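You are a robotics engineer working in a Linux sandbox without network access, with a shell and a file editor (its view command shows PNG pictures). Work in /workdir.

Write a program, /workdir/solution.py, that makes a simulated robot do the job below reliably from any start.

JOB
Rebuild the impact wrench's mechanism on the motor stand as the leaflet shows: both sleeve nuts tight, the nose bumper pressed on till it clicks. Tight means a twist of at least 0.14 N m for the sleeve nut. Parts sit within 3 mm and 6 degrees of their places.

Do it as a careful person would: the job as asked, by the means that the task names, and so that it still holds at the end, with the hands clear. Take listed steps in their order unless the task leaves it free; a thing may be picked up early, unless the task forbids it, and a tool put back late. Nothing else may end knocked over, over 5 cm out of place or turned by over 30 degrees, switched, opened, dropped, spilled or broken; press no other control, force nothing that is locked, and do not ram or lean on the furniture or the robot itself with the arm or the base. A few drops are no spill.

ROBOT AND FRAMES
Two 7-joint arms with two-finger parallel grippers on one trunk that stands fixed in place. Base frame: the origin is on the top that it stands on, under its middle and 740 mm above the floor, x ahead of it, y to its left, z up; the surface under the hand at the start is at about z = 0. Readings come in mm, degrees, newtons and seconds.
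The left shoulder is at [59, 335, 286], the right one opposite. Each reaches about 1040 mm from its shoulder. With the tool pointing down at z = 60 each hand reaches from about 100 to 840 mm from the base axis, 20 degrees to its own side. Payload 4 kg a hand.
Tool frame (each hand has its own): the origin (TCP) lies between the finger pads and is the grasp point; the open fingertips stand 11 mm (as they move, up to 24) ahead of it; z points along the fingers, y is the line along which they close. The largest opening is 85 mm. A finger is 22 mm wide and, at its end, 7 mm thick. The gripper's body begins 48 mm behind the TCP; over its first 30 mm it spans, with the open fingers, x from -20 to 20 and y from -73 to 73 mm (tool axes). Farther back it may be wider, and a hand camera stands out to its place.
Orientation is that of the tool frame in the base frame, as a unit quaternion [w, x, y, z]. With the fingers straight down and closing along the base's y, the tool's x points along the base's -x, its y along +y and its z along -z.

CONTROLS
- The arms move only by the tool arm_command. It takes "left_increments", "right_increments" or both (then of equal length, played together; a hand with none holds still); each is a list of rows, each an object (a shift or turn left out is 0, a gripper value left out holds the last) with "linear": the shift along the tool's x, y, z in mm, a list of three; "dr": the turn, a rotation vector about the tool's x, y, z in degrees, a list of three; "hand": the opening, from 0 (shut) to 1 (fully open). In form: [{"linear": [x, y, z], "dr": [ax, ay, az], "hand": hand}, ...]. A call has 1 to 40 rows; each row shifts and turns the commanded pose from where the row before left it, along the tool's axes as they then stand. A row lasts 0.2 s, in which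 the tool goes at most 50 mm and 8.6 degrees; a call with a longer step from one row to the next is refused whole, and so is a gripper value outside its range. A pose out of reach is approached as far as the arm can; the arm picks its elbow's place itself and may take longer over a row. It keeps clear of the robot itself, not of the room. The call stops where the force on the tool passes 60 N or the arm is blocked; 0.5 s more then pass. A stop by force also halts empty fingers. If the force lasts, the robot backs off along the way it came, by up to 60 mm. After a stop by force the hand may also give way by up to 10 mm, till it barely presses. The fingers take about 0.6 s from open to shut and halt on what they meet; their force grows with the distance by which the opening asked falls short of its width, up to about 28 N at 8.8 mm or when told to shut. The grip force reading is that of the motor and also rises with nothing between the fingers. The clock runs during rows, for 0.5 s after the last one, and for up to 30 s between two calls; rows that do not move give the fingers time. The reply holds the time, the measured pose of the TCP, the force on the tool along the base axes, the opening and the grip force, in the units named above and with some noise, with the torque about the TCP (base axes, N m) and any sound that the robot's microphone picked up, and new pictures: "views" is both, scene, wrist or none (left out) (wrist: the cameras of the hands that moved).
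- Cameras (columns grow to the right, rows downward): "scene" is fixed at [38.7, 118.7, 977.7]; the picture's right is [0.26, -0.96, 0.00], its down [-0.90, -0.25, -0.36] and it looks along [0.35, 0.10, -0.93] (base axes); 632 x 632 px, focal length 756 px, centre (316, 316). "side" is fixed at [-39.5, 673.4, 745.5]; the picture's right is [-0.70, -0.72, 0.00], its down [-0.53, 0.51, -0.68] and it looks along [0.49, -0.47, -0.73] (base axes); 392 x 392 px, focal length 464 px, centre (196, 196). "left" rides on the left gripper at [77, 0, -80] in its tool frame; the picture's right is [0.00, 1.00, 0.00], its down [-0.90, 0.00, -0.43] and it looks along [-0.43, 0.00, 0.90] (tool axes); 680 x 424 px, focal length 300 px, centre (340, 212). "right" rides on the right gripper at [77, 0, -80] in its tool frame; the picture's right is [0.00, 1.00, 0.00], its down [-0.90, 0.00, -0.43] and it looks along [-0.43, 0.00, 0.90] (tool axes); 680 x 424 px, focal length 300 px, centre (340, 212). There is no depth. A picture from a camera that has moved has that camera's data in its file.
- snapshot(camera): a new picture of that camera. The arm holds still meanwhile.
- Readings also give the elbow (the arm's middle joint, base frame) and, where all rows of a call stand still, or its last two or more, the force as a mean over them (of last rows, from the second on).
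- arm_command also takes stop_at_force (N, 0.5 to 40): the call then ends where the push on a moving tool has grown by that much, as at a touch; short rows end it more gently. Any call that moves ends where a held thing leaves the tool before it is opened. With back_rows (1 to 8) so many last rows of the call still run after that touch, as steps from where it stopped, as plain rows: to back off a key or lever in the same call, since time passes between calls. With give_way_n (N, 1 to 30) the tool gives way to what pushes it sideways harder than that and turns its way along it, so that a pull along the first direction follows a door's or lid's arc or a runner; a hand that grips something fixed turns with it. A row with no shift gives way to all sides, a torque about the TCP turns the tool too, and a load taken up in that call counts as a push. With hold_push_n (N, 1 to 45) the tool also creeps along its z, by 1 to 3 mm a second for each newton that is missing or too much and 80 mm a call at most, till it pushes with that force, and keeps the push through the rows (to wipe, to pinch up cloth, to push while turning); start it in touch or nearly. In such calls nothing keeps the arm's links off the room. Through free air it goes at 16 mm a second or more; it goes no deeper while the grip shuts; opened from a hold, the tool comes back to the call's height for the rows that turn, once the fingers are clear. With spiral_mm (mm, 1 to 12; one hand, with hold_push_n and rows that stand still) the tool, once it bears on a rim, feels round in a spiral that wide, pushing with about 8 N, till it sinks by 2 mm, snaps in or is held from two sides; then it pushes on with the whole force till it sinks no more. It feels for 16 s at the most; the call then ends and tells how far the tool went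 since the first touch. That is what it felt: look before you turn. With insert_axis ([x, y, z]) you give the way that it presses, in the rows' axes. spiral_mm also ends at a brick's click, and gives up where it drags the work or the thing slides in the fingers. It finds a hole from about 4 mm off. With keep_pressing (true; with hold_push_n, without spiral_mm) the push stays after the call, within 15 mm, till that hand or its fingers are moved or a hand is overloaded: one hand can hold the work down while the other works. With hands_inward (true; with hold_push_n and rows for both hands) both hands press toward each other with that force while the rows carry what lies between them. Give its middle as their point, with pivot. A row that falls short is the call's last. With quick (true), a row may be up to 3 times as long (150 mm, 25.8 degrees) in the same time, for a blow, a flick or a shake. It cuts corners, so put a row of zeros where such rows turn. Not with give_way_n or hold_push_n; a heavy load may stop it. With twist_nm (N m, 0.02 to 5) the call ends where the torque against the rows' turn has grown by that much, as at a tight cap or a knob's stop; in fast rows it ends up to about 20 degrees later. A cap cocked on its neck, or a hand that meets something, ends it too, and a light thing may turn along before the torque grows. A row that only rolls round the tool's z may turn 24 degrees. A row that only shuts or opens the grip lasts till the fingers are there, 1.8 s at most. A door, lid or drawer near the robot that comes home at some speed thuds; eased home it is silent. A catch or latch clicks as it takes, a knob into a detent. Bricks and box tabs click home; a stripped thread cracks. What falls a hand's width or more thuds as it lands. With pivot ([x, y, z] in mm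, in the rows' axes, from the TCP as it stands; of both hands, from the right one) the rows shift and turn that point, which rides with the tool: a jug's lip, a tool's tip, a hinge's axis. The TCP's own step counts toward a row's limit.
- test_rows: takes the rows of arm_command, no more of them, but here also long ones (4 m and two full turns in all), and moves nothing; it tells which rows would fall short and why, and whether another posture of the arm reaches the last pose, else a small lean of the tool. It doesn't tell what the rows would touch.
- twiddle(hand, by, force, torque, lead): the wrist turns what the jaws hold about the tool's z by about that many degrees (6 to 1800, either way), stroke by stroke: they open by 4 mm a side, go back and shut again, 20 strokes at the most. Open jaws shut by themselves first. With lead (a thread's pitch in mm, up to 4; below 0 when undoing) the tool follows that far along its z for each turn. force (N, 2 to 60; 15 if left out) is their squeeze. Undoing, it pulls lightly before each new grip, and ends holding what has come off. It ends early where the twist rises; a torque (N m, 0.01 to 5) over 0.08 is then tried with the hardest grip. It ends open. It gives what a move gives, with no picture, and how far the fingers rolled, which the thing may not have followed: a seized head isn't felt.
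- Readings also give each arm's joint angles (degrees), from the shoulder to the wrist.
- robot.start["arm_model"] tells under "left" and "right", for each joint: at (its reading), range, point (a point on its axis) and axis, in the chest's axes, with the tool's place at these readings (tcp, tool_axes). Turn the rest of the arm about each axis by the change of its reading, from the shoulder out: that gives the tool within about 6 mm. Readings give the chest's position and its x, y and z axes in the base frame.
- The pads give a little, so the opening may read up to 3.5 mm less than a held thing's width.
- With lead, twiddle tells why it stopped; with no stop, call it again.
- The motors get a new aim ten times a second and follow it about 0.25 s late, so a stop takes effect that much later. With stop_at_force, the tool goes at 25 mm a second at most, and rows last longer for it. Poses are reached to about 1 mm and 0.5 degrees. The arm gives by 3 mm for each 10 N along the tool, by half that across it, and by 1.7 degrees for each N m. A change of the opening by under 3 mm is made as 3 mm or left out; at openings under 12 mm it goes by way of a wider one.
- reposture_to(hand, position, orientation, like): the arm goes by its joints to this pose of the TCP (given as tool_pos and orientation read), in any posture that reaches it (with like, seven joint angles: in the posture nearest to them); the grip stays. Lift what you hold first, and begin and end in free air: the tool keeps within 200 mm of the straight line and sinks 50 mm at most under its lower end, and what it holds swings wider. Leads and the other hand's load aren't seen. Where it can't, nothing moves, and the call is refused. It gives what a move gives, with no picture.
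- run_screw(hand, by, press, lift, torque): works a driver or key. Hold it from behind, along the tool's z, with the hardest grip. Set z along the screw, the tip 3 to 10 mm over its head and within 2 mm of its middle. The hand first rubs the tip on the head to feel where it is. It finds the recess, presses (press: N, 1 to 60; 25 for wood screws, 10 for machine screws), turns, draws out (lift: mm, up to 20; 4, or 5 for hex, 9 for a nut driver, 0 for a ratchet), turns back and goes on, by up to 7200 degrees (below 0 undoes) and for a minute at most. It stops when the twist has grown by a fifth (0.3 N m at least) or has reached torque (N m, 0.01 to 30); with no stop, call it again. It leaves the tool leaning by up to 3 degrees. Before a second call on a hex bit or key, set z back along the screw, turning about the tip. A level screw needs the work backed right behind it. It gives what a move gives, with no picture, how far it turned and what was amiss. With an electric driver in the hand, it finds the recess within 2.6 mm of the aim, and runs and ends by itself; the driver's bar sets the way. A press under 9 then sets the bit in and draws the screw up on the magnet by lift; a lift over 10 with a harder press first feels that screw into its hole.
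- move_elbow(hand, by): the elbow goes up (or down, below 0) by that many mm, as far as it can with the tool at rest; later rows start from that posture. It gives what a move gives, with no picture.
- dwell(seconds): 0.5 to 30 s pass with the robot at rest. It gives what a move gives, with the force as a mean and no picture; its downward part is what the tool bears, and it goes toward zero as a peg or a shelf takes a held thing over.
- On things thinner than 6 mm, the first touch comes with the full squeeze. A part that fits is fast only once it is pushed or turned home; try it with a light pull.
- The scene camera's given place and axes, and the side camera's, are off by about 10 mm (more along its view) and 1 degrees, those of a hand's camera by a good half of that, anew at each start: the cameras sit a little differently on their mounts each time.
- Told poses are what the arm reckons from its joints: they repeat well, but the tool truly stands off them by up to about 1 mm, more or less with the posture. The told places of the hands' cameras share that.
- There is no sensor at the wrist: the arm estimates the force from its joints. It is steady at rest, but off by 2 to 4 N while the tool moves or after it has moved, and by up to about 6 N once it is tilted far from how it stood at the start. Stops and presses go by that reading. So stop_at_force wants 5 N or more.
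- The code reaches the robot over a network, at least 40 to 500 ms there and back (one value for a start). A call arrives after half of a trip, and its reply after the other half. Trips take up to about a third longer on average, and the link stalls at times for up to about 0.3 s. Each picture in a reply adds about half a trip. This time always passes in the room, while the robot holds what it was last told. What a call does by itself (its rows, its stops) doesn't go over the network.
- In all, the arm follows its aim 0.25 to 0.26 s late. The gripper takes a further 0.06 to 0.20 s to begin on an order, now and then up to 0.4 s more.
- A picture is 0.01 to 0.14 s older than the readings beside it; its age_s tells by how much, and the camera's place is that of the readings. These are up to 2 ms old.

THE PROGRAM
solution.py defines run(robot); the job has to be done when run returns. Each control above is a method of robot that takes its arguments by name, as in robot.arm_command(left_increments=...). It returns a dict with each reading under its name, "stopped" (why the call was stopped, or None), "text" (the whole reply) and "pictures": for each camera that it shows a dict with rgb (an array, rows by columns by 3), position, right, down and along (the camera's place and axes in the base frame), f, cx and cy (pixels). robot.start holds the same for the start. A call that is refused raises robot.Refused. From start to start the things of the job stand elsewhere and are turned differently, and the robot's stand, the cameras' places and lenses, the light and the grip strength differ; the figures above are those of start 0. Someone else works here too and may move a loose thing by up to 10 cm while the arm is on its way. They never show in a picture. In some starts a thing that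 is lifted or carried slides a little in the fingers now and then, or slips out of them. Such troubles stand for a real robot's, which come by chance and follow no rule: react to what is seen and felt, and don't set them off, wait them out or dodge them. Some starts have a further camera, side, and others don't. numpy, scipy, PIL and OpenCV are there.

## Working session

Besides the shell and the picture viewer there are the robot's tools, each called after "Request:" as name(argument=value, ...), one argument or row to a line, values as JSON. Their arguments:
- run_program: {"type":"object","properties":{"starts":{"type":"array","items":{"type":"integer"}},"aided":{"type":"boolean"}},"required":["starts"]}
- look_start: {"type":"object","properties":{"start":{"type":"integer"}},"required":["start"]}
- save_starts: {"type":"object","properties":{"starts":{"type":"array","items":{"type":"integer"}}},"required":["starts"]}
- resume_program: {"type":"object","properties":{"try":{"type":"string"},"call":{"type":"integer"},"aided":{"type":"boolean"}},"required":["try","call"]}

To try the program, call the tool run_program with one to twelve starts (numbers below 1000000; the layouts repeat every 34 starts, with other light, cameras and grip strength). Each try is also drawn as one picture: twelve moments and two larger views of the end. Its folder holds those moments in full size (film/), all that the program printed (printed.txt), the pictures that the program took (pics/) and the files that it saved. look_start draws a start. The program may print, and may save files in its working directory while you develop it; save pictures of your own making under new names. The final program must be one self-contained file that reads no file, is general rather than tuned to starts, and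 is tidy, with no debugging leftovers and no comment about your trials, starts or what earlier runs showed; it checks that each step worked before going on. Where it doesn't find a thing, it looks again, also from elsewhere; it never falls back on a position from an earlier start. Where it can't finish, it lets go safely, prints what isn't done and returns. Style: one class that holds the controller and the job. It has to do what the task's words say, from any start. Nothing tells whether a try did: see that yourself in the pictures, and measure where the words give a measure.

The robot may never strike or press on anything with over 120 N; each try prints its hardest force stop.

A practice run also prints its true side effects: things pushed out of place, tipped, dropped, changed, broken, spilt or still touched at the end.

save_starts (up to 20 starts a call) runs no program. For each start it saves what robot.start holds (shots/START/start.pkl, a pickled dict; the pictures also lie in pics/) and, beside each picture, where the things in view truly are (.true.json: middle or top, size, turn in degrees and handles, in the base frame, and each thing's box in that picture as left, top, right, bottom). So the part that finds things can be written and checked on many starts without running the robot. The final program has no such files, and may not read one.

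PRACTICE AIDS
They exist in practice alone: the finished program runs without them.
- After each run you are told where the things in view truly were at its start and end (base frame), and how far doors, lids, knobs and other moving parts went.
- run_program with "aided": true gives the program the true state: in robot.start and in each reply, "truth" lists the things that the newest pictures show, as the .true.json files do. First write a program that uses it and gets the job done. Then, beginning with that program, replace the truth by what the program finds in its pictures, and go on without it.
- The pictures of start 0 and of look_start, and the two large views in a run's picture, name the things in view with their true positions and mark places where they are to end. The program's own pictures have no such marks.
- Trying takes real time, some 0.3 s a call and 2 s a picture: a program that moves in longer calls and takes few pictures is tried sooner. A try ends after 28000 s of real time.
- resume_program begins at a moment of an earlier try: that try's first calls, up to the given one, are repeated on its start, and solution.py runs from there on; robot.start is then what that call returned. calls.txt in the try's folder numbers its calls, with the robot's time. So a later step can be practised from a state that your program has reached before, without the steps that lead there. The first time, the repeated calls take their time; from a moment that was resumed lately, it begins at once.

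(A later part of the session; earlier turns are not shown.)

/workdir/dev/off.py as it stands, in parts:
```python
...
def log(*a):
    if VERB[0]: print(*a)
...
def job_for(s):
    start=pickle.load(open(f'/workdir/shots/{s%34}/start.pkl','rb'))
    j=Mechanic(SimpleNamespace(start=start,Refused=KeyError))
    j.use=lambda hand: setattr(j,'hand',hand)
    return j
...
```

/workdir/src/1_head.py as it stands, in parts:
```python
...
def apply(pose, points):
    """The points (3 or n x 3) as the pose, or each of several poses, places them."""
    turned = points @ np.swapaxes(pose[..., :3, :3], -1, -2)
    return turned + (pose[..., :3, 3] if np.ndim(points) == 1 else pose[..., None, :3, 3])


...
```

```bash
cd /workdir && cat src/3_vision.py && cat src/dev_tail.py && cat build.py
```

```text
# ---------------------------------------------------------------- pictures

# A picture made ready for fitting. free: the pixels that count; open: those whose edges are yet to be explained.
View = namedtuple('View', 'image pose f centre hand free open field')


def lookup(image, pixels):
    """The image's values at these pixels; zero outside it."""
    flat = np.ascontiguousarray(pixels, np.float32).reshape(-1, 2)
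    values = cv2.remap(image, np.resize(flat, (len(flat) // 1024 + 1, 1024, 2)), None, cv2.INTER_LINEAR)
    return values.reshape(-1, *image.shape[2:])[:len(flat)].reshape(pixels.shape[:-1] + image.shape[2:])


def project(view, points):
    local = (points - view.pose[:3, 3]) @ view.pose[:3, :3]
    return local[..., :2] / np.maximum(local[..., 2:], 1.0) * view.f + view.centre


def rays(view, pixels):
    return unit(np.c_[(pixels - view.centre) / view.f, np.ones(len(pixels))] @ view.pose[:3, :3].T)


def edge_field(image):
    """Each pixel's edge direction as a doubled-angle vector, of length near 1 where the contrast is good."""
    smooth = np.log(cv2.GaussianBlur(image, (0, 0), 0.7) + 0.25)
    u, v = cv2.Sobel(smooth, -1, 1, 0) / 8, cv2.Sobel(smooth, -1, 0, 1) / 8
    uu, vv, uv = (u * u).mean(2), (v * v).mean(2), (u * v).mean(2)
    return cv2.GaussianBlur(np.dstack([vv - uu, -2 * uv]) / (uu + vv + 0.025 ** 2)[..., None], (0, 0), 1.0)


def make_view(image, pose, f, centre, hand, free):
    field = np.dstack([edge_field(image), free]) * free[..., None]
    return View(image, pose, f, centre, hand, free, free, field)


def coarse(view):
    """The view with its edges blurred, at half the size."""
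    field = cv2.pyrDown(cv2.GaussianBlur(view.field, (0, 0), 2.3))
    return view._replace(f=view.f / 2, centre=view.centre / 2, free=view.free[::2, ::2].copy(), field=field)


def views_of(point, views, count=6):
    """The nearest views that show this point."""
    showing = [view for view in views if lookup(view.free, project(view, point)) > 0]
    return sorted(showing, key=lambda view: norm(view.pose[:3, 3] - point))[:count]


def mosaic(views, places):
    """The colour that most views see at each of these points."""
    colours = np.array([np.where(lookup(view.free, project(view, places))[:, None] > 0.99,
                                 lookup(view.image, project(view, places)), 2) for view in views])
    return np.take_along_axis(np.sort(colours, 0), (colours < 2).sum(0)[None] // 2, 0)[0]


def warmth(colours):
    return np.median(np.log((colours[:, 0] + 0.04) / (colours[:, 2] + 0.04)))


# ---------------------------------------------------------------- camera calibration

def match_features(views):
    """Follows spots of texture through the views: the view, the spot and the pixel of each sighting."""
    sift = cv2.SIFT_create(1500, contrastThreshold=0.008, enable_precise_upscale=True)
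    pixels, marks = [], []
    for view in views:
        keys, mark = sift.detectAndCompute(np.uint8(255 * view.image.mean(2)), np.uint8(view.free))
        pixels.append(np.array([key.pt for key in keys]).reshape(-1, 2))
        marks.append(np.sqrt(mark / mark.sum(1, keepdims=True)) if keys else None)
    first = np.cumsum([0] + [len(found) for found in pixels])
    links = [np.zeros((2, 0), int)]
    for i, j in itertools.combinations(np.flatnonzero(np.diff(first) > 10), 2):
        alike = marks[i] @ marks[j].T
        a, b = np.arange(len(alike)), alike.argmax(1)
        best = alike[a, b]
        mutual = best >= alike.max(0)[b]
        alike[a, b] = 0
        square = unit(np.cross(rays(views[i], pixels[i]), rays(views[j], pixels[j][b])))
        miss = abs(square @ (views[i].pose[:3, 3] - views[j].pose[:3, 3]))
        good = mutual & (1 - best < 0.55 * (1 - alike.max(1))) & (miss < 30)
        if good.sum() >= 6:
            links.append(np.stack([first[i] + a[good], first[j] + b[good]]))
    links = np.hstack(links)
    spot = connected_components(coo_matrix((np.ones(links.shape[1]), tuple(links)), shape=(first[-1],) * 2))[1]
    which = np.repeat(np.arange(len(views)), np.diff(first))
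    count, distinct = np.bincount(spot), np.bincount(np.unique(np.stack([spot, which]), axis=1)[0])
    keep = ((count >= 3) & (count == distinct))[spot]
    return which[keep], np.unique(spot[keep], return_inverse=True)[1], np.vstack(pixels)[keep]


def summed(index, values, count):
    total = np.zeros((count,) + values.shape[1:])
    np.add.at(total, index, values)
    return total


def small_move(step):
    return frame(step[..., :3], Rotation.from_rotvec(step[..., 3:]).as_matrix())


def adjust_views(views):
    """Bundle adjustment. Gives the views with their poses corrected, and each hand's camera error and its arm's offset."""
    which, spot, pixels = match_features(views)
    if len(spot) < 200:
        raise RuntimeError('the pictures show too little to calibrate the cameras')
    n, m, f, centre = len(views), spot.max() + 1, views[0].f, views[0].centre
    told = np.array([view.pose for view in views])
    ways = unit(np.einsum('kij,kj->ki', told[which, :3, :3], np.c_[(pixels - centre) / f, np.ones(len(pixels))]))
    across = np.eye(3) - ways[:, :, None] * ways[:, None]
    spots = np.linalg.solve(summed(spot, across, m) + 1e-4 * np.eye(3), summed(spot, across @ told[which, :3, 3:], m))[..., 0]
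    shared = np.vstack([np.kron([view.hand == hand for hand in SIDE],
                                np.c_[np.eye(6), np.r_[view.pose[:3, :3].T, np.zeros((3, 3))]]) for view in views])
    shared_doubt = np.tile([10.0] * 3 + [0.012] * 3 + [1.0] * 3, 2) ** 2
    prior = inverse(shared * shared_doubt @ shared.T + np.diag(np.tile([0.4] * 3 + [0.001] * 3, n) ** 2))
    shifts = np.zeros((n, 6))
    for scale in np.maximum(12 * 0.7 ** np.arange(16), 0.8):
        poses = (told @ small_move(shifts))[which]
        local = np.einsum('kij,ki->kj', poses[:, :3, :3], spots[spot] - poses[:, :3, 3])
        depth = np.maximum(local[:, 2:], 50)
        error = pixels - centre - f * local[:, :2] / depth
        weight = 1 / (1 + (error ** 2).sum(1) / scale ** 2) ** 2
        slope = f / depth[:, None] * (np.eye(2, 3) - (local[:, :2] / depth)[:, :, None] * Z)
        by_spot = slope @ poses[:, :3, :3].transpose(0, 2, 1)
        by_view = np.concatenate([-slope, np.cross(slope, local[:, None])], 2)
        spot_t, view_t = (by.transpose(0, 2, 1) * weight[:, None, None] for by in (by_spot, by_view))
        doubt = inverse(summed(spot, spot_t @ by_spot, m) + 1e-4 * np.eye(3))
        pull = summed(spot, spot_t @ error[..., None], m).ravel()
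        mixed, eased = np.zeros((2, n, 6, m, 3))
        mixed[which, :, spot], eased[which, :, spot] = view_t @ by_spot, view_t @ by_spot @ doubt[spot]
        mixed, eased = mixed.reshape(6 * n, -1), eased.reshape(6 * n, -1)
        step = np.linalg.solve(block_diag(*summed(which, view_t @ by_view, n)) + prior - eased @ mixed.T,
                               summed(which, view_t @ error[..., None], n).ravel() - prior @ shifts.ravel() - eased @ pull)
        shifts += step.reshape(n, 6)
        spots += (doubt @ (pull - step @ mixed).reshape(m, 3, 1))[..., 0]
    sink = BOARD_TOP - np.median(spots[abs(spots[:, 2] - BOARD_TOP) < 4, 2])
    views = [view._replace(pose=raised(view.pose @ small_move(shift), sink)) for view, shift in zip(views, shifts)]
    errors = (shared_doubt * (shared.T @ prior @ shifts.ravel())).reshape(2, 9)
    log('calibration', len(spot), round(sink, 2), errors[0] * ([1] * 3 + [1e3] * 3 + [1] * 3), errors[1] * ([1] * 3 + [1e3] * 3 + [1] * 3))  #D
    return views, {hand: (small_move(error[:6]), frame(error[6:] + Z * sink)) for hand, error in zip(SIDE, errors)}


# ---------------------------------------------------------------- laying shapes on pictures

# The least merit of a fit that finds a thing, and of one that bears out a part's place on the stand.
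SURE, SEEN = 0.5, 0.22


def edge_points(shape, eye):
    """The shape's edge samples; those of round walls lie on the outline as seen from the eye, or from each eye."""
    way = eye[..., None, :2] - shape.points[:, :2]
    span = np.maximum(norm(way, axis=-1), 1e-3)
    share = np.minimum(abs(shape.radii) / span, 1)
    towards, aside = abs(shape.radii) * share / span, shape.radii * np.sqrt(1 - share ** 2) / span
    x = shape.points[:, 0] + towards * way[..., 0] - aside * way[..., 1]
    y = shape.points[:, 1] + towards * way[..., 1] + aside * way[..., 0]
    return np.stack([x, y, np.broadcast_to(shape.points[:, 2], x.shape)], -1)


def hidden(shape, points, eye):
    """Whether the shape stands between each point and the eye."""
    way, points = np.float32(unit(eye - points)), np.float32(points)
    along = np.float32(np.maximum(((shape.middle - points) * way).sum(-1) - shape.reach, 0) + 0.5)
    blocked = np.zeros(points.shape[:-1], bool)
    for step in range(40):
        gap = distance(shape.blocks, points + way * along[..., None])
        blocked |= gap < -0.25
        along += np.maximum(gap, 0.5 + 0.1 * step)
    return blocked | (distance(shape.blocks, points) < -0.1)


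def visible_edges(shape, pose, view, others):
    """The edge samples that this view shows past the other bodies: their points and their directions."""
    eye = view.pose[:3, 3]
    own_eye = apply(inverse(pose), eye)
    local = edge_points(shape, own_eye)
    points = apply(pose, local)
    seen = (lookup(view.free, project(view, points)) > 0.99) & ~hidden(shape, local, own_eye)
    way = apply(pose, shape.middle) - eye
    for other, place in others:
        offset = apply(place, other.middle) - eye
        if norm(offset - np.clip(offset @ way / (way @ way), 0, 1) * way) < shape.reach + other.reach:
            back = inverse(place)
            seen[seen] = ~hidden(other, apply(back, points[seen]), apply(back, eye))
    return local[seen], shape.tangents[seen]


def without(view, bodies, covered=()):
    """The view with the edges of these bodies blanked, and all of what the covered ones hide."""
    keep = np.ones(view.free.shape, np.uint8)
    for shape, pose in bodies:
        local, tangents = visible_edges(shape, pose, view, ())
        ends = [project(view, apply(pose, local + way * shape.pitch * tangents)) for way in (-0.6, 0.6)]
        cv2.polylines(keep, list(np.int32(np.stack(ends, 1) + 0.5)), False, 0, 4)
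    for shape, pose in covered:
        points = apply(pose, shape.rims)
        points = points[(points - view.pose[:3, 3]) @ view.pose[:3, 2] > 20]
        if len(points) > 2:
            cv2.fillConvexPoly(keep, cv2.convexHull(np.int32(project(view, points))), 0)
    return view._replace(field=view.field * np.float32(np.dstack([keep, keep, 0.5 + 0.5 * keep])), open=view.open * keep)


def find_edges(view, pixels, normals, reach):
    """The offset to the likeliest edge of the picture along each normal, and that edge's contrast."""
    steps = np.arange(-np.ceil(2 * reach) - 1.5, np.ceil(2 * reach) + 1.6, 0.5)
    line = pixels[:, None] + normals[:, None] * steps[:, None]
    aside = normals[:, None, ::-1] * [1, -1]
    profile = sum(lookup(view.image, line + k * aside) for k in (-1, 0, 1)) / 3
    slope = np.sqrt(((profile[:, 2:] - profile[:, :-2]) ** 2).mean(-1))
    before, peak, after, steps = slope[:, :-2], slope[:, 1:-1], slope[:, 2:], steps[2:-2]
    merit = np.where((peak > before) & (peak >= after), peak / (peak + 0.06) * np.exp(-0.5 * (steps / reach) ** 2), 0)
    pick = np.arange(len(pixels)), merit.argmax(1)
    shift = 0.25 * (after - before)[pick] / np.maximum((2 * peak - before - after)[pick], 1e-6)
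    offsets = steps[pick[1]] + np.clip(shift, -0.25, 0.25)
    return offsets, peak[pick] * (merit[pick] > 0) * lookup(view.open, pixels + normals * offsets[:, None])


def fit(shape, pose, views, doubt, reaches=(3, 2, 1.5, 1, 1), others=()):
    """Moves the pose, within its doubt (3 shifts, 3 turns), till the shape's edges lie on those of the pictures.

    Gives the pose and the share of the edges that were met."""
    prior = np.diag(1 / np.square(np.array(doubt, float)))
    total = np.zeros(6)
    for count, reach in enumerate(reaches):
        if count % 3 == 0:
            edges = [(view, *visible_edges(shape, pose, view, others)) for view in views]
            edges = [entry for entry in edges if len(entry[1]) >= 5]
            if not edges:
                return pose, 0.0
        centre = apply(pose, shape.middle)
        found = []
        for view, local, tangents in edges:
            points = apply(pose, local)
            pixels = project(view, points)
            normals = unit(project(view, apply(pose, local + 0.1 * tangents)) - pixels)[:, ::-1] * [1, -1]
            slope = np.stack([((project(view, points + 0.1 * axis) - pixels) * normals).sum(1) * 10 for axis in (X, Y, Z)], 1)
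            found.append(np.c_[slope, np.radians(np.cross(points - centre, slope)), *find_edges(view, pixels, normals, reach)])
        found = np.vstack(found)
        slope, offset, contrast = found[:, :6], found[:, 6], found[:, 7]
        step = np.zeros(6)
        for _ in range(4):
            weight = contrast ** 2 / (contrast ** 2 + 0.04 ** 2) / (1 + ((offset - slope @ step) / (0.6 * reach)) ** 2) ** 2
            weighed = slope.T * weight * min(1, 50 * len(edges) / len(weight))
            step = np.linalg.solve(weighed @ slope + prior, weighed @ offset - prior @ total)
        pose, total = nudged(pose, step, centre), total + step
    return pose, float(weight.mean())


def aspects(shape):
    """For each direction of view, 64 edge samples that show, in an order that spreads any first few well."""
    if shape.aspects is None:
        rise, about = np.radians(combinations(range(6, 180, 12), range(-174, 180, 12))).T
        ways = np.c_[np.sin(rise) * np.cos(about), np.sin(rise) * np.sin(about), np.cos(rise)]
        eyes = shape.middle + max(300, 3 * shape.reach) * ways
        points = edge_points(shape, eyes)
        share = np.arange(64) * 0.618034 % 1
        picks = np.array([np.flatnonzero(seen)[(share * seen.sum()).astype(int)]
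                          for seen in ~hidden(shape, points, eyes[:, None])])
        shape.aspects = np.float32(np.dstack([np.take_along_axis(points, picks[..., None], 1), shape.tangents[picks]]))
    return shape.aspects


def likeness(shape, poses, views, samples=64, nearest=6):
    """How well the edges in the nearest views bear out each of many poses, from about 0 to 1."""
    middles = apply(poses, shape.middle)
    spans = np.array([norm(middles - view.pose[:3, 3], axis=1) for view in views])
    if shape.reach < 200:
        spans += 1e4 * np.array([lookup(view.free, project(view, middles)) < 1 for view in views])
    limit = np.minimum(np.sort(spans, 0)[min(nearest, len(views)) - 1], 650)
    total, count = np.zeros((2, len(poses)))
    for view, span in zip(views, spans):
        use = np.flatnonzero(span <= limit)
        local = np.float32(inverse(view.pose) @ poses[use])
        spin = local[:, :3, :3].transpose(0, 2, 1)
        eye = unit(-(spin @ local[:, :3, 3:])[..., 0] - shape.middle)
        rise = np.degrees(np.arccos(eye[:, 2] * 0.9999)) // 12
        about = (np.degrees(np.arctan2(eye[:, 1], eye[:, 0])) + 180) // 12 % 30
        edges = aspects(shape)[(rise * 30 + about).astype(int), :samples]
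        points, tangents = edges[..., :3] @ spin + local[:, None, :3, 3], edges[..., 3:] @ spin
        slant = points[..., :2] / np.maximum(points[..., 2:], 1)
        u, v = np.moveaxis(tangents[..., :2] - slant * tangents[..., 2:], -1, 0)
        field = lookup(view.field, slant * view.f + np.float32(view.centre))
        total[use] += ((field[..., 0] * (u * u - v * v) + field[..., 1] * 2 * u * v) / (u * u + v * v + 1e-3)).sum(1)
        count[use] += field[..., 2].sum(1)
    return total / (count + 0.25 * samples)


def likeliest(shape, groups, views):
    """Of the poses in all these groups, those that the views bear out best, the best first."""
    poses, scores, waiting = np.zeros((0, 4, 4)), np.zeros(0), []
    for group in itertools.chain(groups, [None]):
        waiting += [] if group is None else [group]
        if waiting and (group is None or sum(map(len, waiting)) > 40000):
            fresh, waiting = np.vstack(waiting), []
            scores = np.r_[scores, likeness(shape, fresh, views, 12, 2)]
            best = np.argsort(-scores)[:20000]
            poses, scores = np.r_[poses, fresh][best], scores[best]
    for samples, nearest in ((24, 4), (64, 6)):
        poses = poses[np.argsort(-likeness(shape, poses, views, samples, nearest))[:2000]]
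    return poses


def resting(shape, axes, places, floor):
    """Poses with these axes, the shape's middle over each place and its lowest point on the floor."""
    heights = np.broadcast_to(floor - (shape.rims @ axes[2]).min(), len(places))
    return frame(np.c_[places - (axes @ shape.middle)[:2], heights], axes)


def beyond(pose, slab, places):
    """How far each place lies beyond the slab's four edges: +x, +y, -x, -y."""
    local = (places - pose[:2, 3]) @ pose[:2, :2]
    return np.c_[local, -local] - np.tile([slab.length, slab.width], 2) / 2


def rest_poses(kind, places, slabs):
    """Groups of poses in which a thing can rest at these places: upright or fallen, flat or over a slab's edge.

    The slabs, each with its pose, stand on one another."""
    shape = kind.shape
    pace = 5 if shape.reach > 50 else 8 if shape.reach > 40 else 12
    upright = [turn(Z, yaw) for yaw in np.arange(0, kind.period or 1, pace)]
    fallen = [turn(Z, yaw) @ turn(Y, tilt) @ turn(Z, roll) for tilt, roll in kind.lying
              for yaw in np.arange(0, (kind.period or 1) if tilt == 180 else 180 if kind in REVERSIBLE else 360, pace)]
    leaning = [(tilt, axes) for tilt in (16, 27, 38) for axes in upright if shape.reach < 40]
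    leaning += [(tilt, axes) for tilt in (8, 16) for axes in fallen if 30 < shape.reach < 50]
    floor, flat = 0, places
    for pose, slab in slabs:
        edges = beyond(pose, slab, places)
        if slab.low == 0:
            for side, outward in enumerate((pose[:3, 0], pose[:3, 1], -pose[:3, 0], -pose[:3, 1])):
                out, along = edges[:, side], np.delete(edges, side, 1).max(1)
                near = places[(out > -3 - 0.2 * shape.reach) & (out < shape.reach) & (along < 5)]
                yield from (resting(shape, turn(np.cross(Z, outward), tilt) @ axes, near, floor) for tilt, axes in leaning)
            flat = flat[beyond(pose, slab, flat).max(1) > 0]
        yield from (resting(shape, axes, flat, floor) for axes in upright + fallen)
        floor, flat = pose[2, 3] + slab.high, places[edges.max(1) <= 0]
    yield from (resting(shape, axes, flat, floor) for axes in upright + fallen)


def busy_places(views, low, high, reach, pitch=2.5):
    """Places on a grid; where the grid is large, only those with many edges within this reach."""
    xs, ys = (np.arange(a, b, pitch) for a, b in zip(low, high))
    places = combinations(xs, ys)
    points = np.c_[places, np.full(len(places), 10)]
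    total = 0
    for view in views:
        field = lookup(view.field, project(view, points))
        total += np.c_[np.hypot(field[:, 0], field[:, 1]), field[:, 2]] * (norm(points - view.pose[:3, 3], axis=1) < 520)[:, None]
    size = 2 * int(reach / pitch) + 1
    density = cv2.blur((total[:, 0] / (total[:, 1] + 0.5)).reshape(len(xs), -1), (size, size)).ravel()
    return places[np.argsort(-density)[:max(5000, len(places) // 5)]]


def overlapping(one, other):
    """Whether two things would take up the same room; narrow bores count as filled."""
    for a, b in ((one, other), (other, one)):
        blocks = [block for block in a.kind.shape.blocks if block.solid or block.length > 30]
        points = np.r_[b.kind.shape.rims, b.kind.shape.core]
        if (distance(blocks, apply(inverse(a.pose) @ b.pose, points)) < -1).mean() > 0.04:
            return True
    return False


def fixtures(board, views):
    """The shapes and poses of the robot's trunk and of what stands round the board: wall, leaflet and cloth."""
    poses = frame(board[:3, 3] + combinations(np.arange(150, 180, 2), np.arange(-130, 130, 2), [0]), turn(Y, -60))
    found = [(TRUNK, np.eye(4)), (WALL, board), (LEAFLET, poses[likeness(LEAFLET, poses, views, 64, 12).argmax()])]
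    places = board[:3, 3] + combinations(range(-300, 300, 10), range(-700, 700, 10), [80])
    colours = mosaic(views, places)
    teal = places[colours[:, 1] > colours[:, 0]]
    if len(teal) > 100:
        found.append((CLOTH, frame(np.median(teal, 0) * [1, 1, 0])))
    log('leaflet, cloth', [pose[:3, 3] - board[:3, 3] for _, pose in found[2:]])  #D
    return found
import pickle, time, traceback
np.set_printoptions(suppress=True, linewidth=200, precision=2)
LOG = open('log.txt', 'w')
COUNT = [0]


def log(*a):
    print(*a, file=LOG, flush=True)


def trace(job, control, a, aim):
    r, h = job.reading, job.hand
    rows = a.get(h + '_increments', [])
    opts = {k: v for k, v in a.items() if k not in (h + '_increments', 'hand', 'position', 'orientation', 'like')}
    log('   >', r['clock'], h[0], control[:7], len(rows), opts or '', job.tool()[:3, 3].round(1), '' if aim is None else difference(job.tool(), aim).round(1), 'F', r[h + '_ft_force'], 'Tz', r[h + '_wrist_torque'][2], 'w', r[h + '_width'], r[h + '_gripper_force'],
        'j', [round(v) for v in r[h + '_joint angles']], (r['stopped'] or '').replace('; the commanded pose is now the measured one', '').replace('the force on the tool changed by as much as was asked; the commanded pose now lies on the row\'s line, as far along as the tool got', 'touch'), r.get('heard') or '')


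def slim(view):
    return dict(rgb=np.uint8(view.image * 255 + .5), pose=view.pose, f=view.f, centre=view.centre, hand=view.hand, free=view.free.astype(bool))


def keep_views(name, views):
    COUNT[0] += 1
    pickle.dump([slim(v) for v in views], open(f'{COUNT[0]:03d}_{name}.pk', 'wb'))


def show(name, view, bodies, others=()):
    COUNT[0] += 1
    name = f'{COUNT[0]:03d}_{name}'
    log('  pic', name)
    edges = [project(view, apply(pose, visible_edges(shape, pose, view, others)[0])) for shape, pose in bodies]
    pickle.dump(dict(view=slim(view), edges=edges, poses=[p for _, p in bodies], others=[(s.blocks and [tuple(b) for b in s.blocks], p) for s, p in others]), open(name + '.pk', 'wb'))


TRUTH = [None]


def true_hold(job):
    if TRUTH[0]:
        pose = job.tool() @ job.hold
        c = apply(pose, job.held.kind.shape.middle)
        mine = [t for t in TRUTH[0] if job.held.kind.name in t['name']]
        if mine:
            t = min(mine, key=lambda t: norm(np.array(t['centre']) - c))
            log('  true', (np.array(t['centre']) - c).round(1), 'tilt', t.get('tilt'), round(float(tilt_of(pose))), 'yaw', t.get('yaw'))


class Spy:
    def __init__(self, robot):
        self._r = robot

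    def __getattr__(self, name):
        return getattr(self._r, name)

    def snapshot(self, **a):
        r = self._r.snapshot(**a)
        TRUTH[0] = r.get('truth')
        return r


_run = run


def run(robot):
    try:
        _run(Spy(robot))
    except Exception:
        log(traceback.format_exc())
        print(traceback.format_exc()[-600:])
import sys,glob,re
dev=len(sys.argv)<2 or sys.argv[1]!='final'
text=''.join(open(f).read() for f in sorted(glob.glob('/workdir/src/[1-9]_*.py')))
if dev: text+='\n\n'+open('/workdir/src/dev_tail.py').read()
else: text=''.join(l for l in text.splitlines(True) if not l.rstrip().endswith('#D'))
compile(text,'solution.py','exec')
open('/workdir/solution.py','w').write(text)
print('dev' if dev else 'final',text.count('\n'),'lines')
```

```bash
cd /workdir && cat dev/elbow.py dev/off.py dev/t8.py; ls runs | tail -30; grep -n -B12 -A6 "blocked" runs/019_start29/log.txt | head -80 | cut -c1-260
```

```text
import sys,re,glob,numpy as np
for d in sys.argv[1:]:
  for f in sorted(glob.glob(f'/workdir/runs/{d}*/log.txt')):
    by=None; out=[]; prev={}; jumps=[]
    for l in open(f):
        if l.startswith('board'): by=float(l.strip()[7:-1].split()[1])
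        m=re.match(r'   > (\S+) (.) (\S+) (\d+) .* j \[(.*?)\]',l)
        if m:
            j=np.array([float(x) for x in m[5].split(',')]); s=1 if m[2]=='l' else -1
            y=s*330+420*np.sin(np.radians(j[1]))*np.sin(np.radians(-j[0]*1 if s==1 else j[0]))*(1 if s==-1 else 1)
            if m[2]=='r':
                out.append((y,float(m[1]),j))
                if 'r' in prev and m[3]=='arm_com' and abs(y-prev['r'][0])>60 and y<-370: jumps.append((m[1],m[4],prev['r'][1].astype(int).tolist(),j.astype(int).tolist(),round(y)))
                prev['r']=(y,j)
    if by is None: continue
    out.sort(key=lambda t:t[0]); print(f.split('/')[-2],'wall',round(by-620),'gap',[(round(y-by+620),t) for y,t,j in out[:3]])
    for x in jumps[:3]: print('     ',x)
import sys,os,pickle,glob,json,time
os.makedirs('/tmp/off',exist_ok=True); os.chdir('/tmp/off')
exec(open('/workdir/solution.py').read())
VERB=[True]
def log(*a):
    if VERB[0]: print(*a)
def show(*a,**k): pass
def keep_views(*a): pass
def unslim(D): return make_view(np.float32(D['rgb'])/255,D['pose'],D['f'],D['centre'],D['hand'],np.float32(D['free']))
def truth(s): 
    out={}
    for f in sorted(glob.glob(f'/workdir/shots/{s%34}/pics/*.true.json')):
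        for t in json.load(open(f))['things']: out[(t['name'],tuple(t['centre']))]=t
    return list(out.values())
def old_survey(d):
    V=[]
    P,mounts,spots=pickle.load(open(d+'/ba.pk','rb'))
    for h in('right','left'):
        for k in range(12):
            c=pickle.load(open(f'{d}/{h}{k}.pkl','rb'))['pic']
            free=np.zeros((424,680),np.float32); free[3:-3,3:-3]=1; free[262:,:250]=0; free[262:,430:]=0
            V.append(make_view(np.float32(c['rgb'])/255,P[len(V)],300.4,np.array([339.5,211.5]),h,free))
    return V
def survey_of(d):
    f=glob.glob(d+'/001_survey.pk')
    return [unslim(D) for D in pickle.load(open(f[0],'rb'))] if f else old_survey(d)
def job_for(s):
    start=pickle.load(open(f'/workdir/shots/{s%34}/start.pkl','rb'))
    j=Mechanic(SimpleNamespace(start=start,Refused=KeyError))
    j.use=lambda hand: setattr(j,'hand',hand)
    return j
def start_of(d): return int(d.split('start')[1])
def save(ims,cols,out='/workdir/pics/m.png'):
    h=max(i.shape[0] for i in ims);w=max(i.shape[1] for i in ims)
    W=np.zeros((h*((len(ims)+cols-1)//cols),w*cols,3),np.uint8)
    for k,i in enumerate(ims): W[(k//cols)*h:(k//cols)*h+i.shape[0],(k%cols)*w:(k%cols)*w+i.shape[1]]=i
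    cv2.imwrite(out,W[:,:,::-1])
# plans from saved maps
exec(open('/workdir/dev/t3.py').read())
VERB[0]=False
def load_map(d):
    things,hues,board,fx=pickle.load(open(d+'/map.pkl','rb')); j=job_for(start_of(d)); j.board=board; j.hues=hues
    j.fixtures=list(zip((TRUNK,WALL,LEAFLET,CLOTH),fx))
    for x in map(mk,things):
        if x.kind is STAND: j.stand=x
        else: j.loose.append(x)
    return j
def report(j,x,step):
    try:
        p=j.plan_pick(x,step)
        if not p.square:
            g=j.staging(x,p.grip,p.width)
            print('   slant',x.kind.name,j.hand,x.pose[:2,3].round(),'tilt',round(tilt_of(x.pose)),'pitch',round(180-tilt_of(p.grip)),'pick',round(180-tilt_of(x.pose@p.grip)),'w',p.width,'lean',round(tilt_of(g@inverse(p.grip))),'put',round(180-tilt_of(g)),round(p.merit,1))
    except RuntimeError as e: print('   NO PLAN',x.kind.name,x.pose[:3,3],tilt_of(x.pose))
if sys.argv[1:2]!=['lib']:
  for d in sys.argv[1:]:
    d='/workdir/'+d; j=load_map(d); print(d[-8:]); t=time.time()
    for step in STEPS:
        x=j.nearest(step)
        if tilt_of(x.pose)>2 or '-a' in os.environ.get('A',''): report(j,x,step)
        j.miss(x); x.pose=j.stand.pose@frame(step.place); j.built.append(x)
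010_start13
010_start14
010_start17
010_start22
010_start29
010_start3
010_start32
010_start9
011_start9
012_start9
013_start9
014_start15
014_start2
014_start24
014_start27
014_start4
015_start4
016_start4
017_start10
017_start14
017_start15
017_start2
017_start29
017_start9
018_start0
018_start2
019_start10
019_start14
019_start15
019_start29
633-   > 603.2 r arm_com 1  [ 467.3 -429.7   42.8] [ 0.2  0.5 -0.1 -0.2  0.1 -0.1] F [1.9, 0.3, 0.3] Tz 0.1 w 18.4 32.9 j [1, 52, -6, 92, 33, 67, 26]  
634-   > 606.0 r arm_com 12 {'stop_at_force': 7} [ 467.5 -429.8   31.2] [ 0.4  0.4  6.3 -0.2 -0.  -0.1] F [3.7, -2.2, 2.3] Tz -0.16 w 18.4 32.2 j [1, 53, -6, 92, 33, 65, 26] stopped in row 11 (right hand): touch 
635-   > 607.1 r arm_com 1  [ 467.6 -429.8   31.2] [ 0.1  0.   0.   0.   0.1 -0. ] F [3.8, -2.3, 2.2] Tz -0.18 w 25.7 0.0 j [1, 53, -6, 92, 33, 65, 26]  
636-   > 608.7 r arm_com 5  [ 483.2 -408.3   67.7] [ 0.3  0.7 -0.3  0.   0.   0.1] F [0.0, -1.9, 1.7] Tz 0.15 w 25.7 0.0 j [3, 51, -7, 88, 31, 72, 27]  
637-plan anvil right False pitch 90 pick 4 w 18 30 merit -14.0
638-   > 612.1 r arm_com 1  [ 483.3 -408.5   68.3] [ 0.4  0.4  0.3  0.1  0.  -0. ] F [0.9, -2.1, 2.1] Tz 0.05 w 30.5 0.0 j [3, 51, -7, 88, 31, 72, 27]  
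639-travel [ 459.05 -441.29   91.52] 92 False
640-   > 613.0 r arm_com 1  [ 483.1 -409.    91.5] [ 0.2 -0.1 -0.   0.1  0.  -0. ] F [0.8, -1.9, 0.8] Tz 0.01 w 30.5 0.0 j [2, 48, -8, 87, 31, 74, 29]  
641-   > 614.6 r arm_com 5  [ 459.8 -440.9   92. ] [ 0.8  0.4  0.5  0.  -0.2  0.1] F [0.2, 0.3, 0.1] Tz 0.14 w 30.5 0.1 j [-35, 33, -24, 111, 15, 38, 57]  
642-sight anvil [-0.26  0.69  0.4   4.26  2.63  1.09] 0.72 0.72
643-  pic 085_sight
644-   > 616.1 r arm_com 3  [ 466.  -442.1   56.6] [ 2.5  0.6  3.8 -0.3 -0.4  0.2] F [0.4, 0.3, 0.8] Tz 0.32 w 30.5 0.1 j [-38, 41, -25, 106, 14, 41, 62]  
645:   > 618.0 r arm_com 9 {'stop_at_force': 7} [ 466.8 -442.3   48.9] [ 3.9 -2.9 17.9 -0.8 -1.   0.5] F [1.9, 0.8, 2.0] Tz 0.3 w 30.5 0.1 j [-37, 42, -25, 107, 14, 38, 61] stopped in row 6 (right hand): the arm was blocked (upper arm on something outside) 
646-!!! the fingers met something on their way down 
647-   > 619.8 r arm_com 6  [ 466.4 -449.4   93.6] [-0.9 -1.   0.1 -0.   0.  -0.2] F [2.3, -1.3, 0.8] Tz 0.13 w 30.5 0.0 j [-40, 37, -27, 104, 12, 46, 63]  
648-travel [ 439.41 -419.73  154.71] None False
649-   > 622.5 r arm_com 8  [ 466.6 -449.   330.3] [-0.6 -0.5  0.3  0.  -0.   0. ] F [0.7, 0.9, 1.2] Tz 0.18 w 30.5 0.1 j [-43, 21, -32, 80, 3, 84, 67]  
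650-   > 635.0 r repostu 0  [ 439.  -420.1  330.1] [-0.4 -0.4  0.1  0.   0.1 -0.2] F [1.1, 2.3, 2.4] Tz 0.07 w 30.5 0.0 j [-10, 11, 5, 90, -1, 79, -166]  
651-   > 637.5 r arm_com 9  [ 439.6 -420.   154.3] [ 0.2 -0.3 -0.4  0.1  0.2 -0.2] F [1.2, -1.5, 3.6] Tz 0.4 w 30.5 0.0 j [-12, 22, 2, 110, -1, 48, -165]  
652-travel [ 474.26 -384.88  154.71] 155 True
653:   > 644.4 r arm_com 34  [ 470.4 -390.5  161.3] [ -3.8  -5.6   6.6  -0.8  -1.5 -44.5] F [1.8, 0.3, 2.2] Tz 0.24 w 30.5 0.1 j [-45, 35, -56, 105, 36, 58, 19] stopped in row 30 (right hand): the arm was blocked (upper arm on something outside) 
654:!!! stopped in row 30 (right hand): the arm was blocked (upper arm on something outside); the commanded pose is now the measured one 
655-   > 646.1 r arm_com 5  [ 469.6 -389.2  206.5] [ 0.   0.3  0.2  0.  -0.1  0. ] F [2.9, 1.0, 2.1] Tz 0.07 w 30.5 0.1 j [-47, 32, -59, 101, 32, 64, 23]  
656-   > 647.3 r arm_com 3  [ 469.4 -389.7  271.4] [-0.2 -0.3  1.   0.2  0.2 -0. ] F [0.9, -0.9, 0.8] Tz 0.12 w 30.5 0.1 j [-50, 28, -63, 93, 27, 74, 27]  
657-   > 654.6 r repostu 0  [ 494.4 -330.3  299.9] [-0.6 -0.3 -0.5 -0.2 -0.3 -0.1] F [0.8, -0.6, 0.5] Tz 0.17 w 30.5 0.1 j [-3, 21, -2, 82, -1, 82, 156]  
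658-   > 656.4 r repostu 0  [ 474.5 -209.2  290.2] [-0.5  0.8 -0.2 -0.1  0.2  0.1] F [-0.9, -0.5, 1.4] Tz 0.33 w 30.5 0.0 j [12, 24, -2, 80, -2, 84, 156]  
659-   > 658.2 r repostu 0  [455.2 -69.4 280.7] [ 0.2  0.6  0.3 -0.4 -0.   0.3] F [1.7, 0.2, 0.3] Tz 0.26 w 30.5 0.1 j [30, 35, -3, 64, -1, 96, 168]  
660-   > 663.6 r repostu 0  [354.7 -10.5 279.9] [-0.3 -0.5 -0.5  0.1  0.2  0.3] F [0.4, -1.4, 1.3] Tz 0.33 w 30.5 0.1 j [30, 12, -1, 104, -28, 58, 83]  
--
684-found sleeve nut [307.4 -75.7  55. ] 0 1.1
685-found hammer case [ 395.5 -125.9   60. ] 0 1.04
686-found nose bumper [137.4  16.2   6.2] 0 0.93
687-found bronze bushing [ 165.5 -114.1   10.9] 31 0.76
688-  not anvil [ 459.5 -438.7    9.5] 94 0.46
689-  not anvil [ 403.6 -503.7   24.5] 0 0.25
690-   > 770.9 l arm_com 1  [355.1 320.  301.1] [ 0.1 -0.   1.1  0.1 -0.1  0.2] F [0.2, 1.1, 1.6] Tz -0.06 w 53.2 0.1 j [-7, 1, 3, 108, -12, 74, 109]  
691-   > 772.7 l repostu 0  [279.2 483.7 380.4] [-0.8  0.3  0.4 -0.  -0.3  0.1] F [1.3, -0.1, -0.2] Tz 0.0 w 53.2 0.0 j [-31, -7, 4, 99, 0, 87, 125]  
692-travel [ 437.92 -418.17  154.71] 380 True
693-   > 780.2 r arm_com 34  [ 437.9 -418.5  379.5] [ 0.  -0.3 -0.2  0.2  0.  -0.3] F [-0.1, 0.3, 2.2] Tz 0.36 w 30.5 0.0 j [-11, 10, 3, 82, -1, 88, -166]  
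694-   > 783.2 r arm_com 12  [ 437.7 -418.9  155. ] [-0.2 -0.7  0.3  0.1  0.2 -0.2] F [0.4, 0.3, 2.5] Tz 0.22 w 30.5 0.2 j [-13, 22, 1, 110, -1, 48, -166]  
695-travel [ 472.77 -383.32  154.71] 155 True
696:   > 790.7 r arm_com 34  [ 468.2 -387.9  162.2] [ -4.5  -4.6   7.5  -0.6  -1.3 -52.4] F [0.9, -2.0, 1.8] Tz 0.11 w 30.5 0.0 j [-43, 34, -53, 105, 33, 57, 14] stopped in row 29 (right hand): the arm was blocked (upper arm on something outside) 
697:!!! stopped in row 29 (right hand): the arm was blocked (upper arm on something outside); the commanded pose is now the measured one 
698-   > 792.8 r arm_com 6  [ 467.4 -387.2  207.9] [-0.1 -0.1  0.7  0.  -0.  -0. ] F [2.6, -0.1, 2.8] Tz 0.1 w 30.5 0.0 j [-45, 30, -56, 101, 29, 63, 18]  
699-   > 794.0 r arm_com 3  [ 467.5 -387.   271.1] [-0.   0.1  0.7  0.  -0.1  0. ] F [1.2, -0.1, -0.2] Tz 0.09 w 30.5 0.0 j [-48, 26, -59, 94, 24, 73, 22]  
700-   > 801.6 r repostu 0  [ 494.8 -329.8  300.6] [-0.2  0.2  0.2 -0.   0.1  0. ] F [0.3, -1.2, 2.9] Tz 0.05 w 30.5 0.1 j [-2, 21, -1, 81, -2, 82, 157]  
701-   > 803.4 r repostu 0  [ 474.8 -209.2  290.3] [-0.2  0.8 -0.1  0.1  0.   0.2] F [0.3, -0.3, 2.9] Tz 0.08 w 30.5 0.1 j [12, 23, -2, 80, -3, 84, 156]  
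702-   > 805.2 r repostu 0  [454.9 -69.9 280.5] [-0.1  0.1  0.1 -0.4 -0.1  0.2] F [1.4, -1.2, 1.0] Tz 0.15 w 30.5 0.0 j [30, 35, -3, 64, -1, 96, 168]  
703-   > 810.6 r repostu 0  [354.7 -10.3 280.6] [-0.3 -0.3  0.2  0.1 -0.  -0. ] F [-0.4, 0.0, 0.8] Tz 0.17 w 30.5 0.1 j [32, 12, 2, 104, -28, 58, 83]  
--
727-found sleeve nut [307.5 -75.8  55. ] 0 1.11
728-found hammer case [ 395.5 -125.8   60. ] 0 1.04
729-found nose bumper [137.1  16.4   6.2] 0 0.91
730-found bronze bushing [ 165.5 -113.9   11.2] 31 0.76
731-  not anvil [ 459.8 -439.     9.3] 94 0.49
732-  not anvil [ 405.5 -497.1   24.5] 0 0.31
733-   > 917.8 l arm_com 1  [354.9 319.8 300.4] [-0.1 -0.2  0.4 -0.2 -0.2  0.3] F [0.3, 0.1, 0.8] Tz 0.09 w 53.2 0.0 j [-8, 1, 3, 108, -12, 74, 109]  
734-   > 919.8 l repostu 0  [279.6 484.  380.5] [-0.4  0.6  0.5  0.1  0.1  0.3] F [0.3, 0.7, 0.8] Tz 0.14 w 53.2 0.1 j [-29, -6, 5, 99, 1, 87, 124]  
735-travel [ 438.46 -418.63  154.71] 380 True
736-   > 927.3 r arm_com 34  [ 438.4 -418.9  379.6] [-0.  -0.3 -0.8 -0.2  0.1 -0.3] F [1.8, 0.2, 2.5] Tz 0.11 w 30.5 0.2 j [-11, 10, 3, 82, 0, 88, -166]  
737-   > 930.3 r arm_com 12  [ 438.2 -418.8  154.3] [-0.2 -0.2 -0.4 -0.2  0.2 -0.1] F [1.9, -0.5, 0.2] Tz 0.34 w 30.5 0.1 j [-12, 22, 1, 110, 0, 48, -166]  
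738-travel [ 473.31 -383.78  154.71] 155 True
739:   > 937.8 r arm_com 34  [ 469.1 -389.   162.7] [ -4.2  -5.2   8.   -0.3  -1.5 -52.2] F [0.6, 0.2, 3.1] Tz 0.19 w 30.5 0.1 j [-43, 33, -53, 105, 33, 56, 14] stopped in row 29 (right hand): the arm was blocked (upper arm on something outside) 
740:!!! stopped in row 29 (right hand): the arm was blocked (upper arm on something outside); the commanded pose is now the measured one 
741-   > 939.7 r arm_com 6  [ 468.2 -388.2  207.6] [ 0.   0.1 -0.1  0.  -0.1  0. ] F [2.1, -0.4, 1.7] Tz 0.16 w 30.5 0.0 j [-46, 30, -56, 101, 28, 63, 18]  
742-   > 940.9 r arm_com 3  [ 467.6 -388.1  270.6] [-0.6  0.2  0.2 -0.1 -0.1  0. ] F [1.3, -2.4, 0.6] Tz 0.12 w 30.5 0.2 j [-48, 26, -60, 94, 24, 73, 22]  
743-   > 948.5 r repostu 0  [ 494.7 -330.   300.4] [-0.3 -0.  -0.  -0.   0.2 -0.1] F [-0.4, 1.1, 1.7] Tz 0.22 w 30.5 0.1 j [-3, 22, -2, 81, -1, 82, 156]  
744-   > 950.4 r repostu 0  [ 475.3 -209.6  290.5] [ 0.3  0.4  0.1  0.1 -0.1  0.2] F [2.9, -2.4, 0.6] Tz 0.19 w 30.5 0.0 j [12, 23, -2, 80, -2, 83, 156]  
745-   > 952.3 r repostu 0  [454.5 -69.6 280.6] [-0.5  0.4  0.2 -0.  -0.1  0.1] F [1.0, -0.7, -0.4] Tz 0.26 w 30.5 0.0 j [30, 35, -3, 64, -1, 95, 168]  
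746-   > 957.6 r repostu 0  [355.2  -9.7 280.5] [ 0.2  0.3  0.1 -0.2  0.1  0.2] F [1.7, 0.7, 1.0] Tz 0.3 w 30.5 0.1 j [30, 12, -1, 103, -27, 58, 82]  
--
770-found sleeve nut [307.4 -76.1  55. ] 0 1.09
771-found hammer case [ 395.5 -125.8   60. ] 0 1.07
772-found nose bumper [137.3  16.3   6.2] 0 0.92
773-found bronze bushing [ 165.7 -113.9   11.1] 31 0.77
774-  not anvil [ 459.6 -438.5    9.7] 94 0.47
775-  not anvil [ 403.5 -502.8   24.5] 0 0.23
776-   > 1065.0 l arm_com 1  [354.6 319.8 300.8] [-0.4 -0.2  0.8  0.1  0.1  0.1] F [0.7, 0.3, -1.0] Tz -0.07 w 53.2 0.0 j [-6, 1, 5, 108, -12, 74, 109]  
777-   > 1066.9 l repostu 0  [279.1 484.2 380.3] [-0.9  0.8  0.3 -0.  -0.2  0.2] F [0.0, -1.1, -1.0] Tz -0.02 w 53.2 0.1 j [-30, -6, 5, 99, 0, 87, 124]  
778-travel [ 438.12 -418.06  154.71] 380 True
```

```bash
cd /workdir && cat > dev/drift.py <<'EOF'
import sys,re,glob,numpy as np
from scipy.spatial.transform import Rotation as R
exec(open('/workdir/dev/off.py').read())
j0=job_for(0)
def fk(h,j):
    a=j0.arms[h]; q=j*a.signs
    r=R.from_euler('ZY',q[:2],degrees=True); e=a.shoulder+r.apply(Z*a.upper)
    r=r*R.from_euler('ZY',q[2:4],degrees=True); w=e+r.apply(Z*a.fore)
    r=r*R.from_euler('ZYZ',q[4:7],degrees=True)
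    return e,w,r
print(j0.arms['right'])
rows=[];me=[]
for f in sorted(glob.glob('/workdir/runs/01[4-9]*/log.txt')):
    prev={}
    for l in open(f):
        m=re.match(r'   > (\S+) (.) (\S+) (\d+) .* j \[(.*?)\]',l)
        if m:
            h={'l':'left','r':'right'}[m[2]]; j=np.array([float(x) for x in m[5].split(',')]); e,w,r=fk(h,j)
            if h in prev and m[3]=='arm_com':
                e0,w0,r0,jp=prev[h]; rot=max(np.degrees((r*r0.inv()).magnitude()),abs(j[6]-jp[6]))
                rows.append((abs(e[1]-e0[1]),norm(w-w0),rot,abs(w[1]-w0[1]),int(m[4]),f.split('/')[-2],m[1],jp.astype(int).tolist(),j.astype(int).tolist()))
            if m[3]=='move_el': me.append(l[:200]+str(prev[h][3]))
            prev[h]=(e,w,r,j)
A=np.array([r[:5] for r in rows]); 
for a,b in((0.8,0.8),(0.7,0.7),(0.6,0.6),(0.5,0.7)):
    ex=A[:,0]-a*A[:,1]-b*A[:,2]; print(a,b,np.sort(ex)[-8:].round())
ex=A[:,0]-0.6*A[:,1]-0.6*A[:,2]
for k in np.argsort(-ex)[:5]: print(rows[k])
print(len(me)); print(*me[:5],sep='\n')
EOF
python3 dev/drift.py; grep -c . all.txt; grep -i board all.txt | head -3
```

```text
namespace(shoulder=array([  59.9, -330. ,  285.7]), upper=np.float64(420.7628060712662), fore=np.float64(314.37286065446847), hand=np.float64(309.4999643249778), signs=array([ 1.,  1., -1.,  1., -1.,  1., -1.]), tool=array([[-1., -0., -0.],
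       [ 0., -1.,  0.],
       [-0.,  0.,  1.]]), range=array([[-175.,  175.],
       [-126.,  126.],
       [-175.,  175.],
       [   2.,  145.],
       [-175.,  175.],
       [-117.,  117.],
       [-175.,  175.]]))
0.8 0.8 [12. 12. 12. 13. 14. 14. 14. 16.]
0.7 0.7 [18. 19. 22. 23. 23. 25. 25. 65.]
0.6 0.6 [ 27.  35.  35.  36.  36.  38.  40. 119.]
0.5 0.7 [ 37.  38.  45.  46.  47.  48.  53. 125.]
(np.float64(440.78892245026714), np.float64(300.5680431018116), np.float64(236.0), np.float64(289.36906021519997), 33, '014_start4', '482.5', [38, 26, 8, 135, 4, 30, -154], [-68, 57, -72, 124, 54, 56, 82])
(np.float64(139.10045291071668), np.float64(150.61641392394108), np.float64(15.0), np.float64(0.42018237412290205), 8, '017_start9', '1240.9', [79, 1, 15, 120, -6, 67, -30], [76, 21, 15, 135, -19, 35, -15])
(np.float64(277.0737201561694), np.float64(244.1939612352436), np.float64(153.5279262924553), np.float64(150.14563528069414), 21, '016_start4', '1107.6', [72, 15, -2, 99, 1, 66, -65], [82, 66, 98, 47, -77, 112, -175])
(np.float64(102.08106972681864), np.float64(109.45511158633587), np.float64(1.1264813799685753), np.float64(2.1778257349424166), 4, '017_start10', '146.8', [68, 30, -1, 130, 2, 20, 30], [66, 14, -3, 123, 1, 43, 30])
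(np.float64(120.38738276320981), np.float64(80.99789023267213), np.float64(60.14059747434382), np.float64(71.68167357920191), 9, '014_start4', '495.1', [-60, 35, -50, 122, 24, 45, 114], [-36, 21, -27, 131, 18, 31, 55])
189
   > 166.8 l move_el 0 {'by': 100} [407.9 439.1 100.9] [ 0.1  0.4  0.2  0.1 -0.1  0. ] F [-0.5, 0.0, 1.1] Tz -0.12 w 23.7 0.1 j [1, 27, 25, 120, -18, 37, -134]  
[  20.   33.   52.  120.  -38.   44. -113.]
   > 161.5 l move_el 0 {'by': 100} [424.5 152.9 100.6] [ 0.5 -0.1 -0.1 -0.1 -0.1  0. ] F [-0.7, 0.3, 1.1] Tz -0.17 w 24.0 0.0 j [41, 30, 22, 112, -16, 41, -130]  
[  48.   31.   31.  112.  -23.   42. -123.]
   > 170.3 l move_el 0 {'by': 100} [388.  120.2 100.5] [ 0.   0.2 -0.2  0.   0.1 -0.2] F [-1.6, -0.7, -0.1] Tz -0.08 w 23.3 0.1 j [14, 31, -26, 114, 20, 40, 128]  
[ -2.  39. -52. 113.  42.  48. 108.]
   > 290.7 l move_el 0 {'by': 100} [259.9 120.1 100. ] [-0.1  0.1 -0.2  0.2 -0.1  0.1] F [-0.7, 0.0, -0.2] Tz 0.1 w 28.1 0.0 j [64, 20, 22, 132, -14, 30, -121]  
[  75.   21.   36.  133.  -23.   32. -111.]
   > 351.3 l move_el 0 {'by': 100} [356.9 198.4 151.3] [-0.4 -0.1  1.   0.2 -0.  -0. ] F [-1.2, 0.3, -0.3] Tz -0.04 w 25.9 0.0 j [-4, 19, -34, 121, 16, 44, 109]  
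[-10.  21. -43. 121.  21.  45. 104.]
578
```

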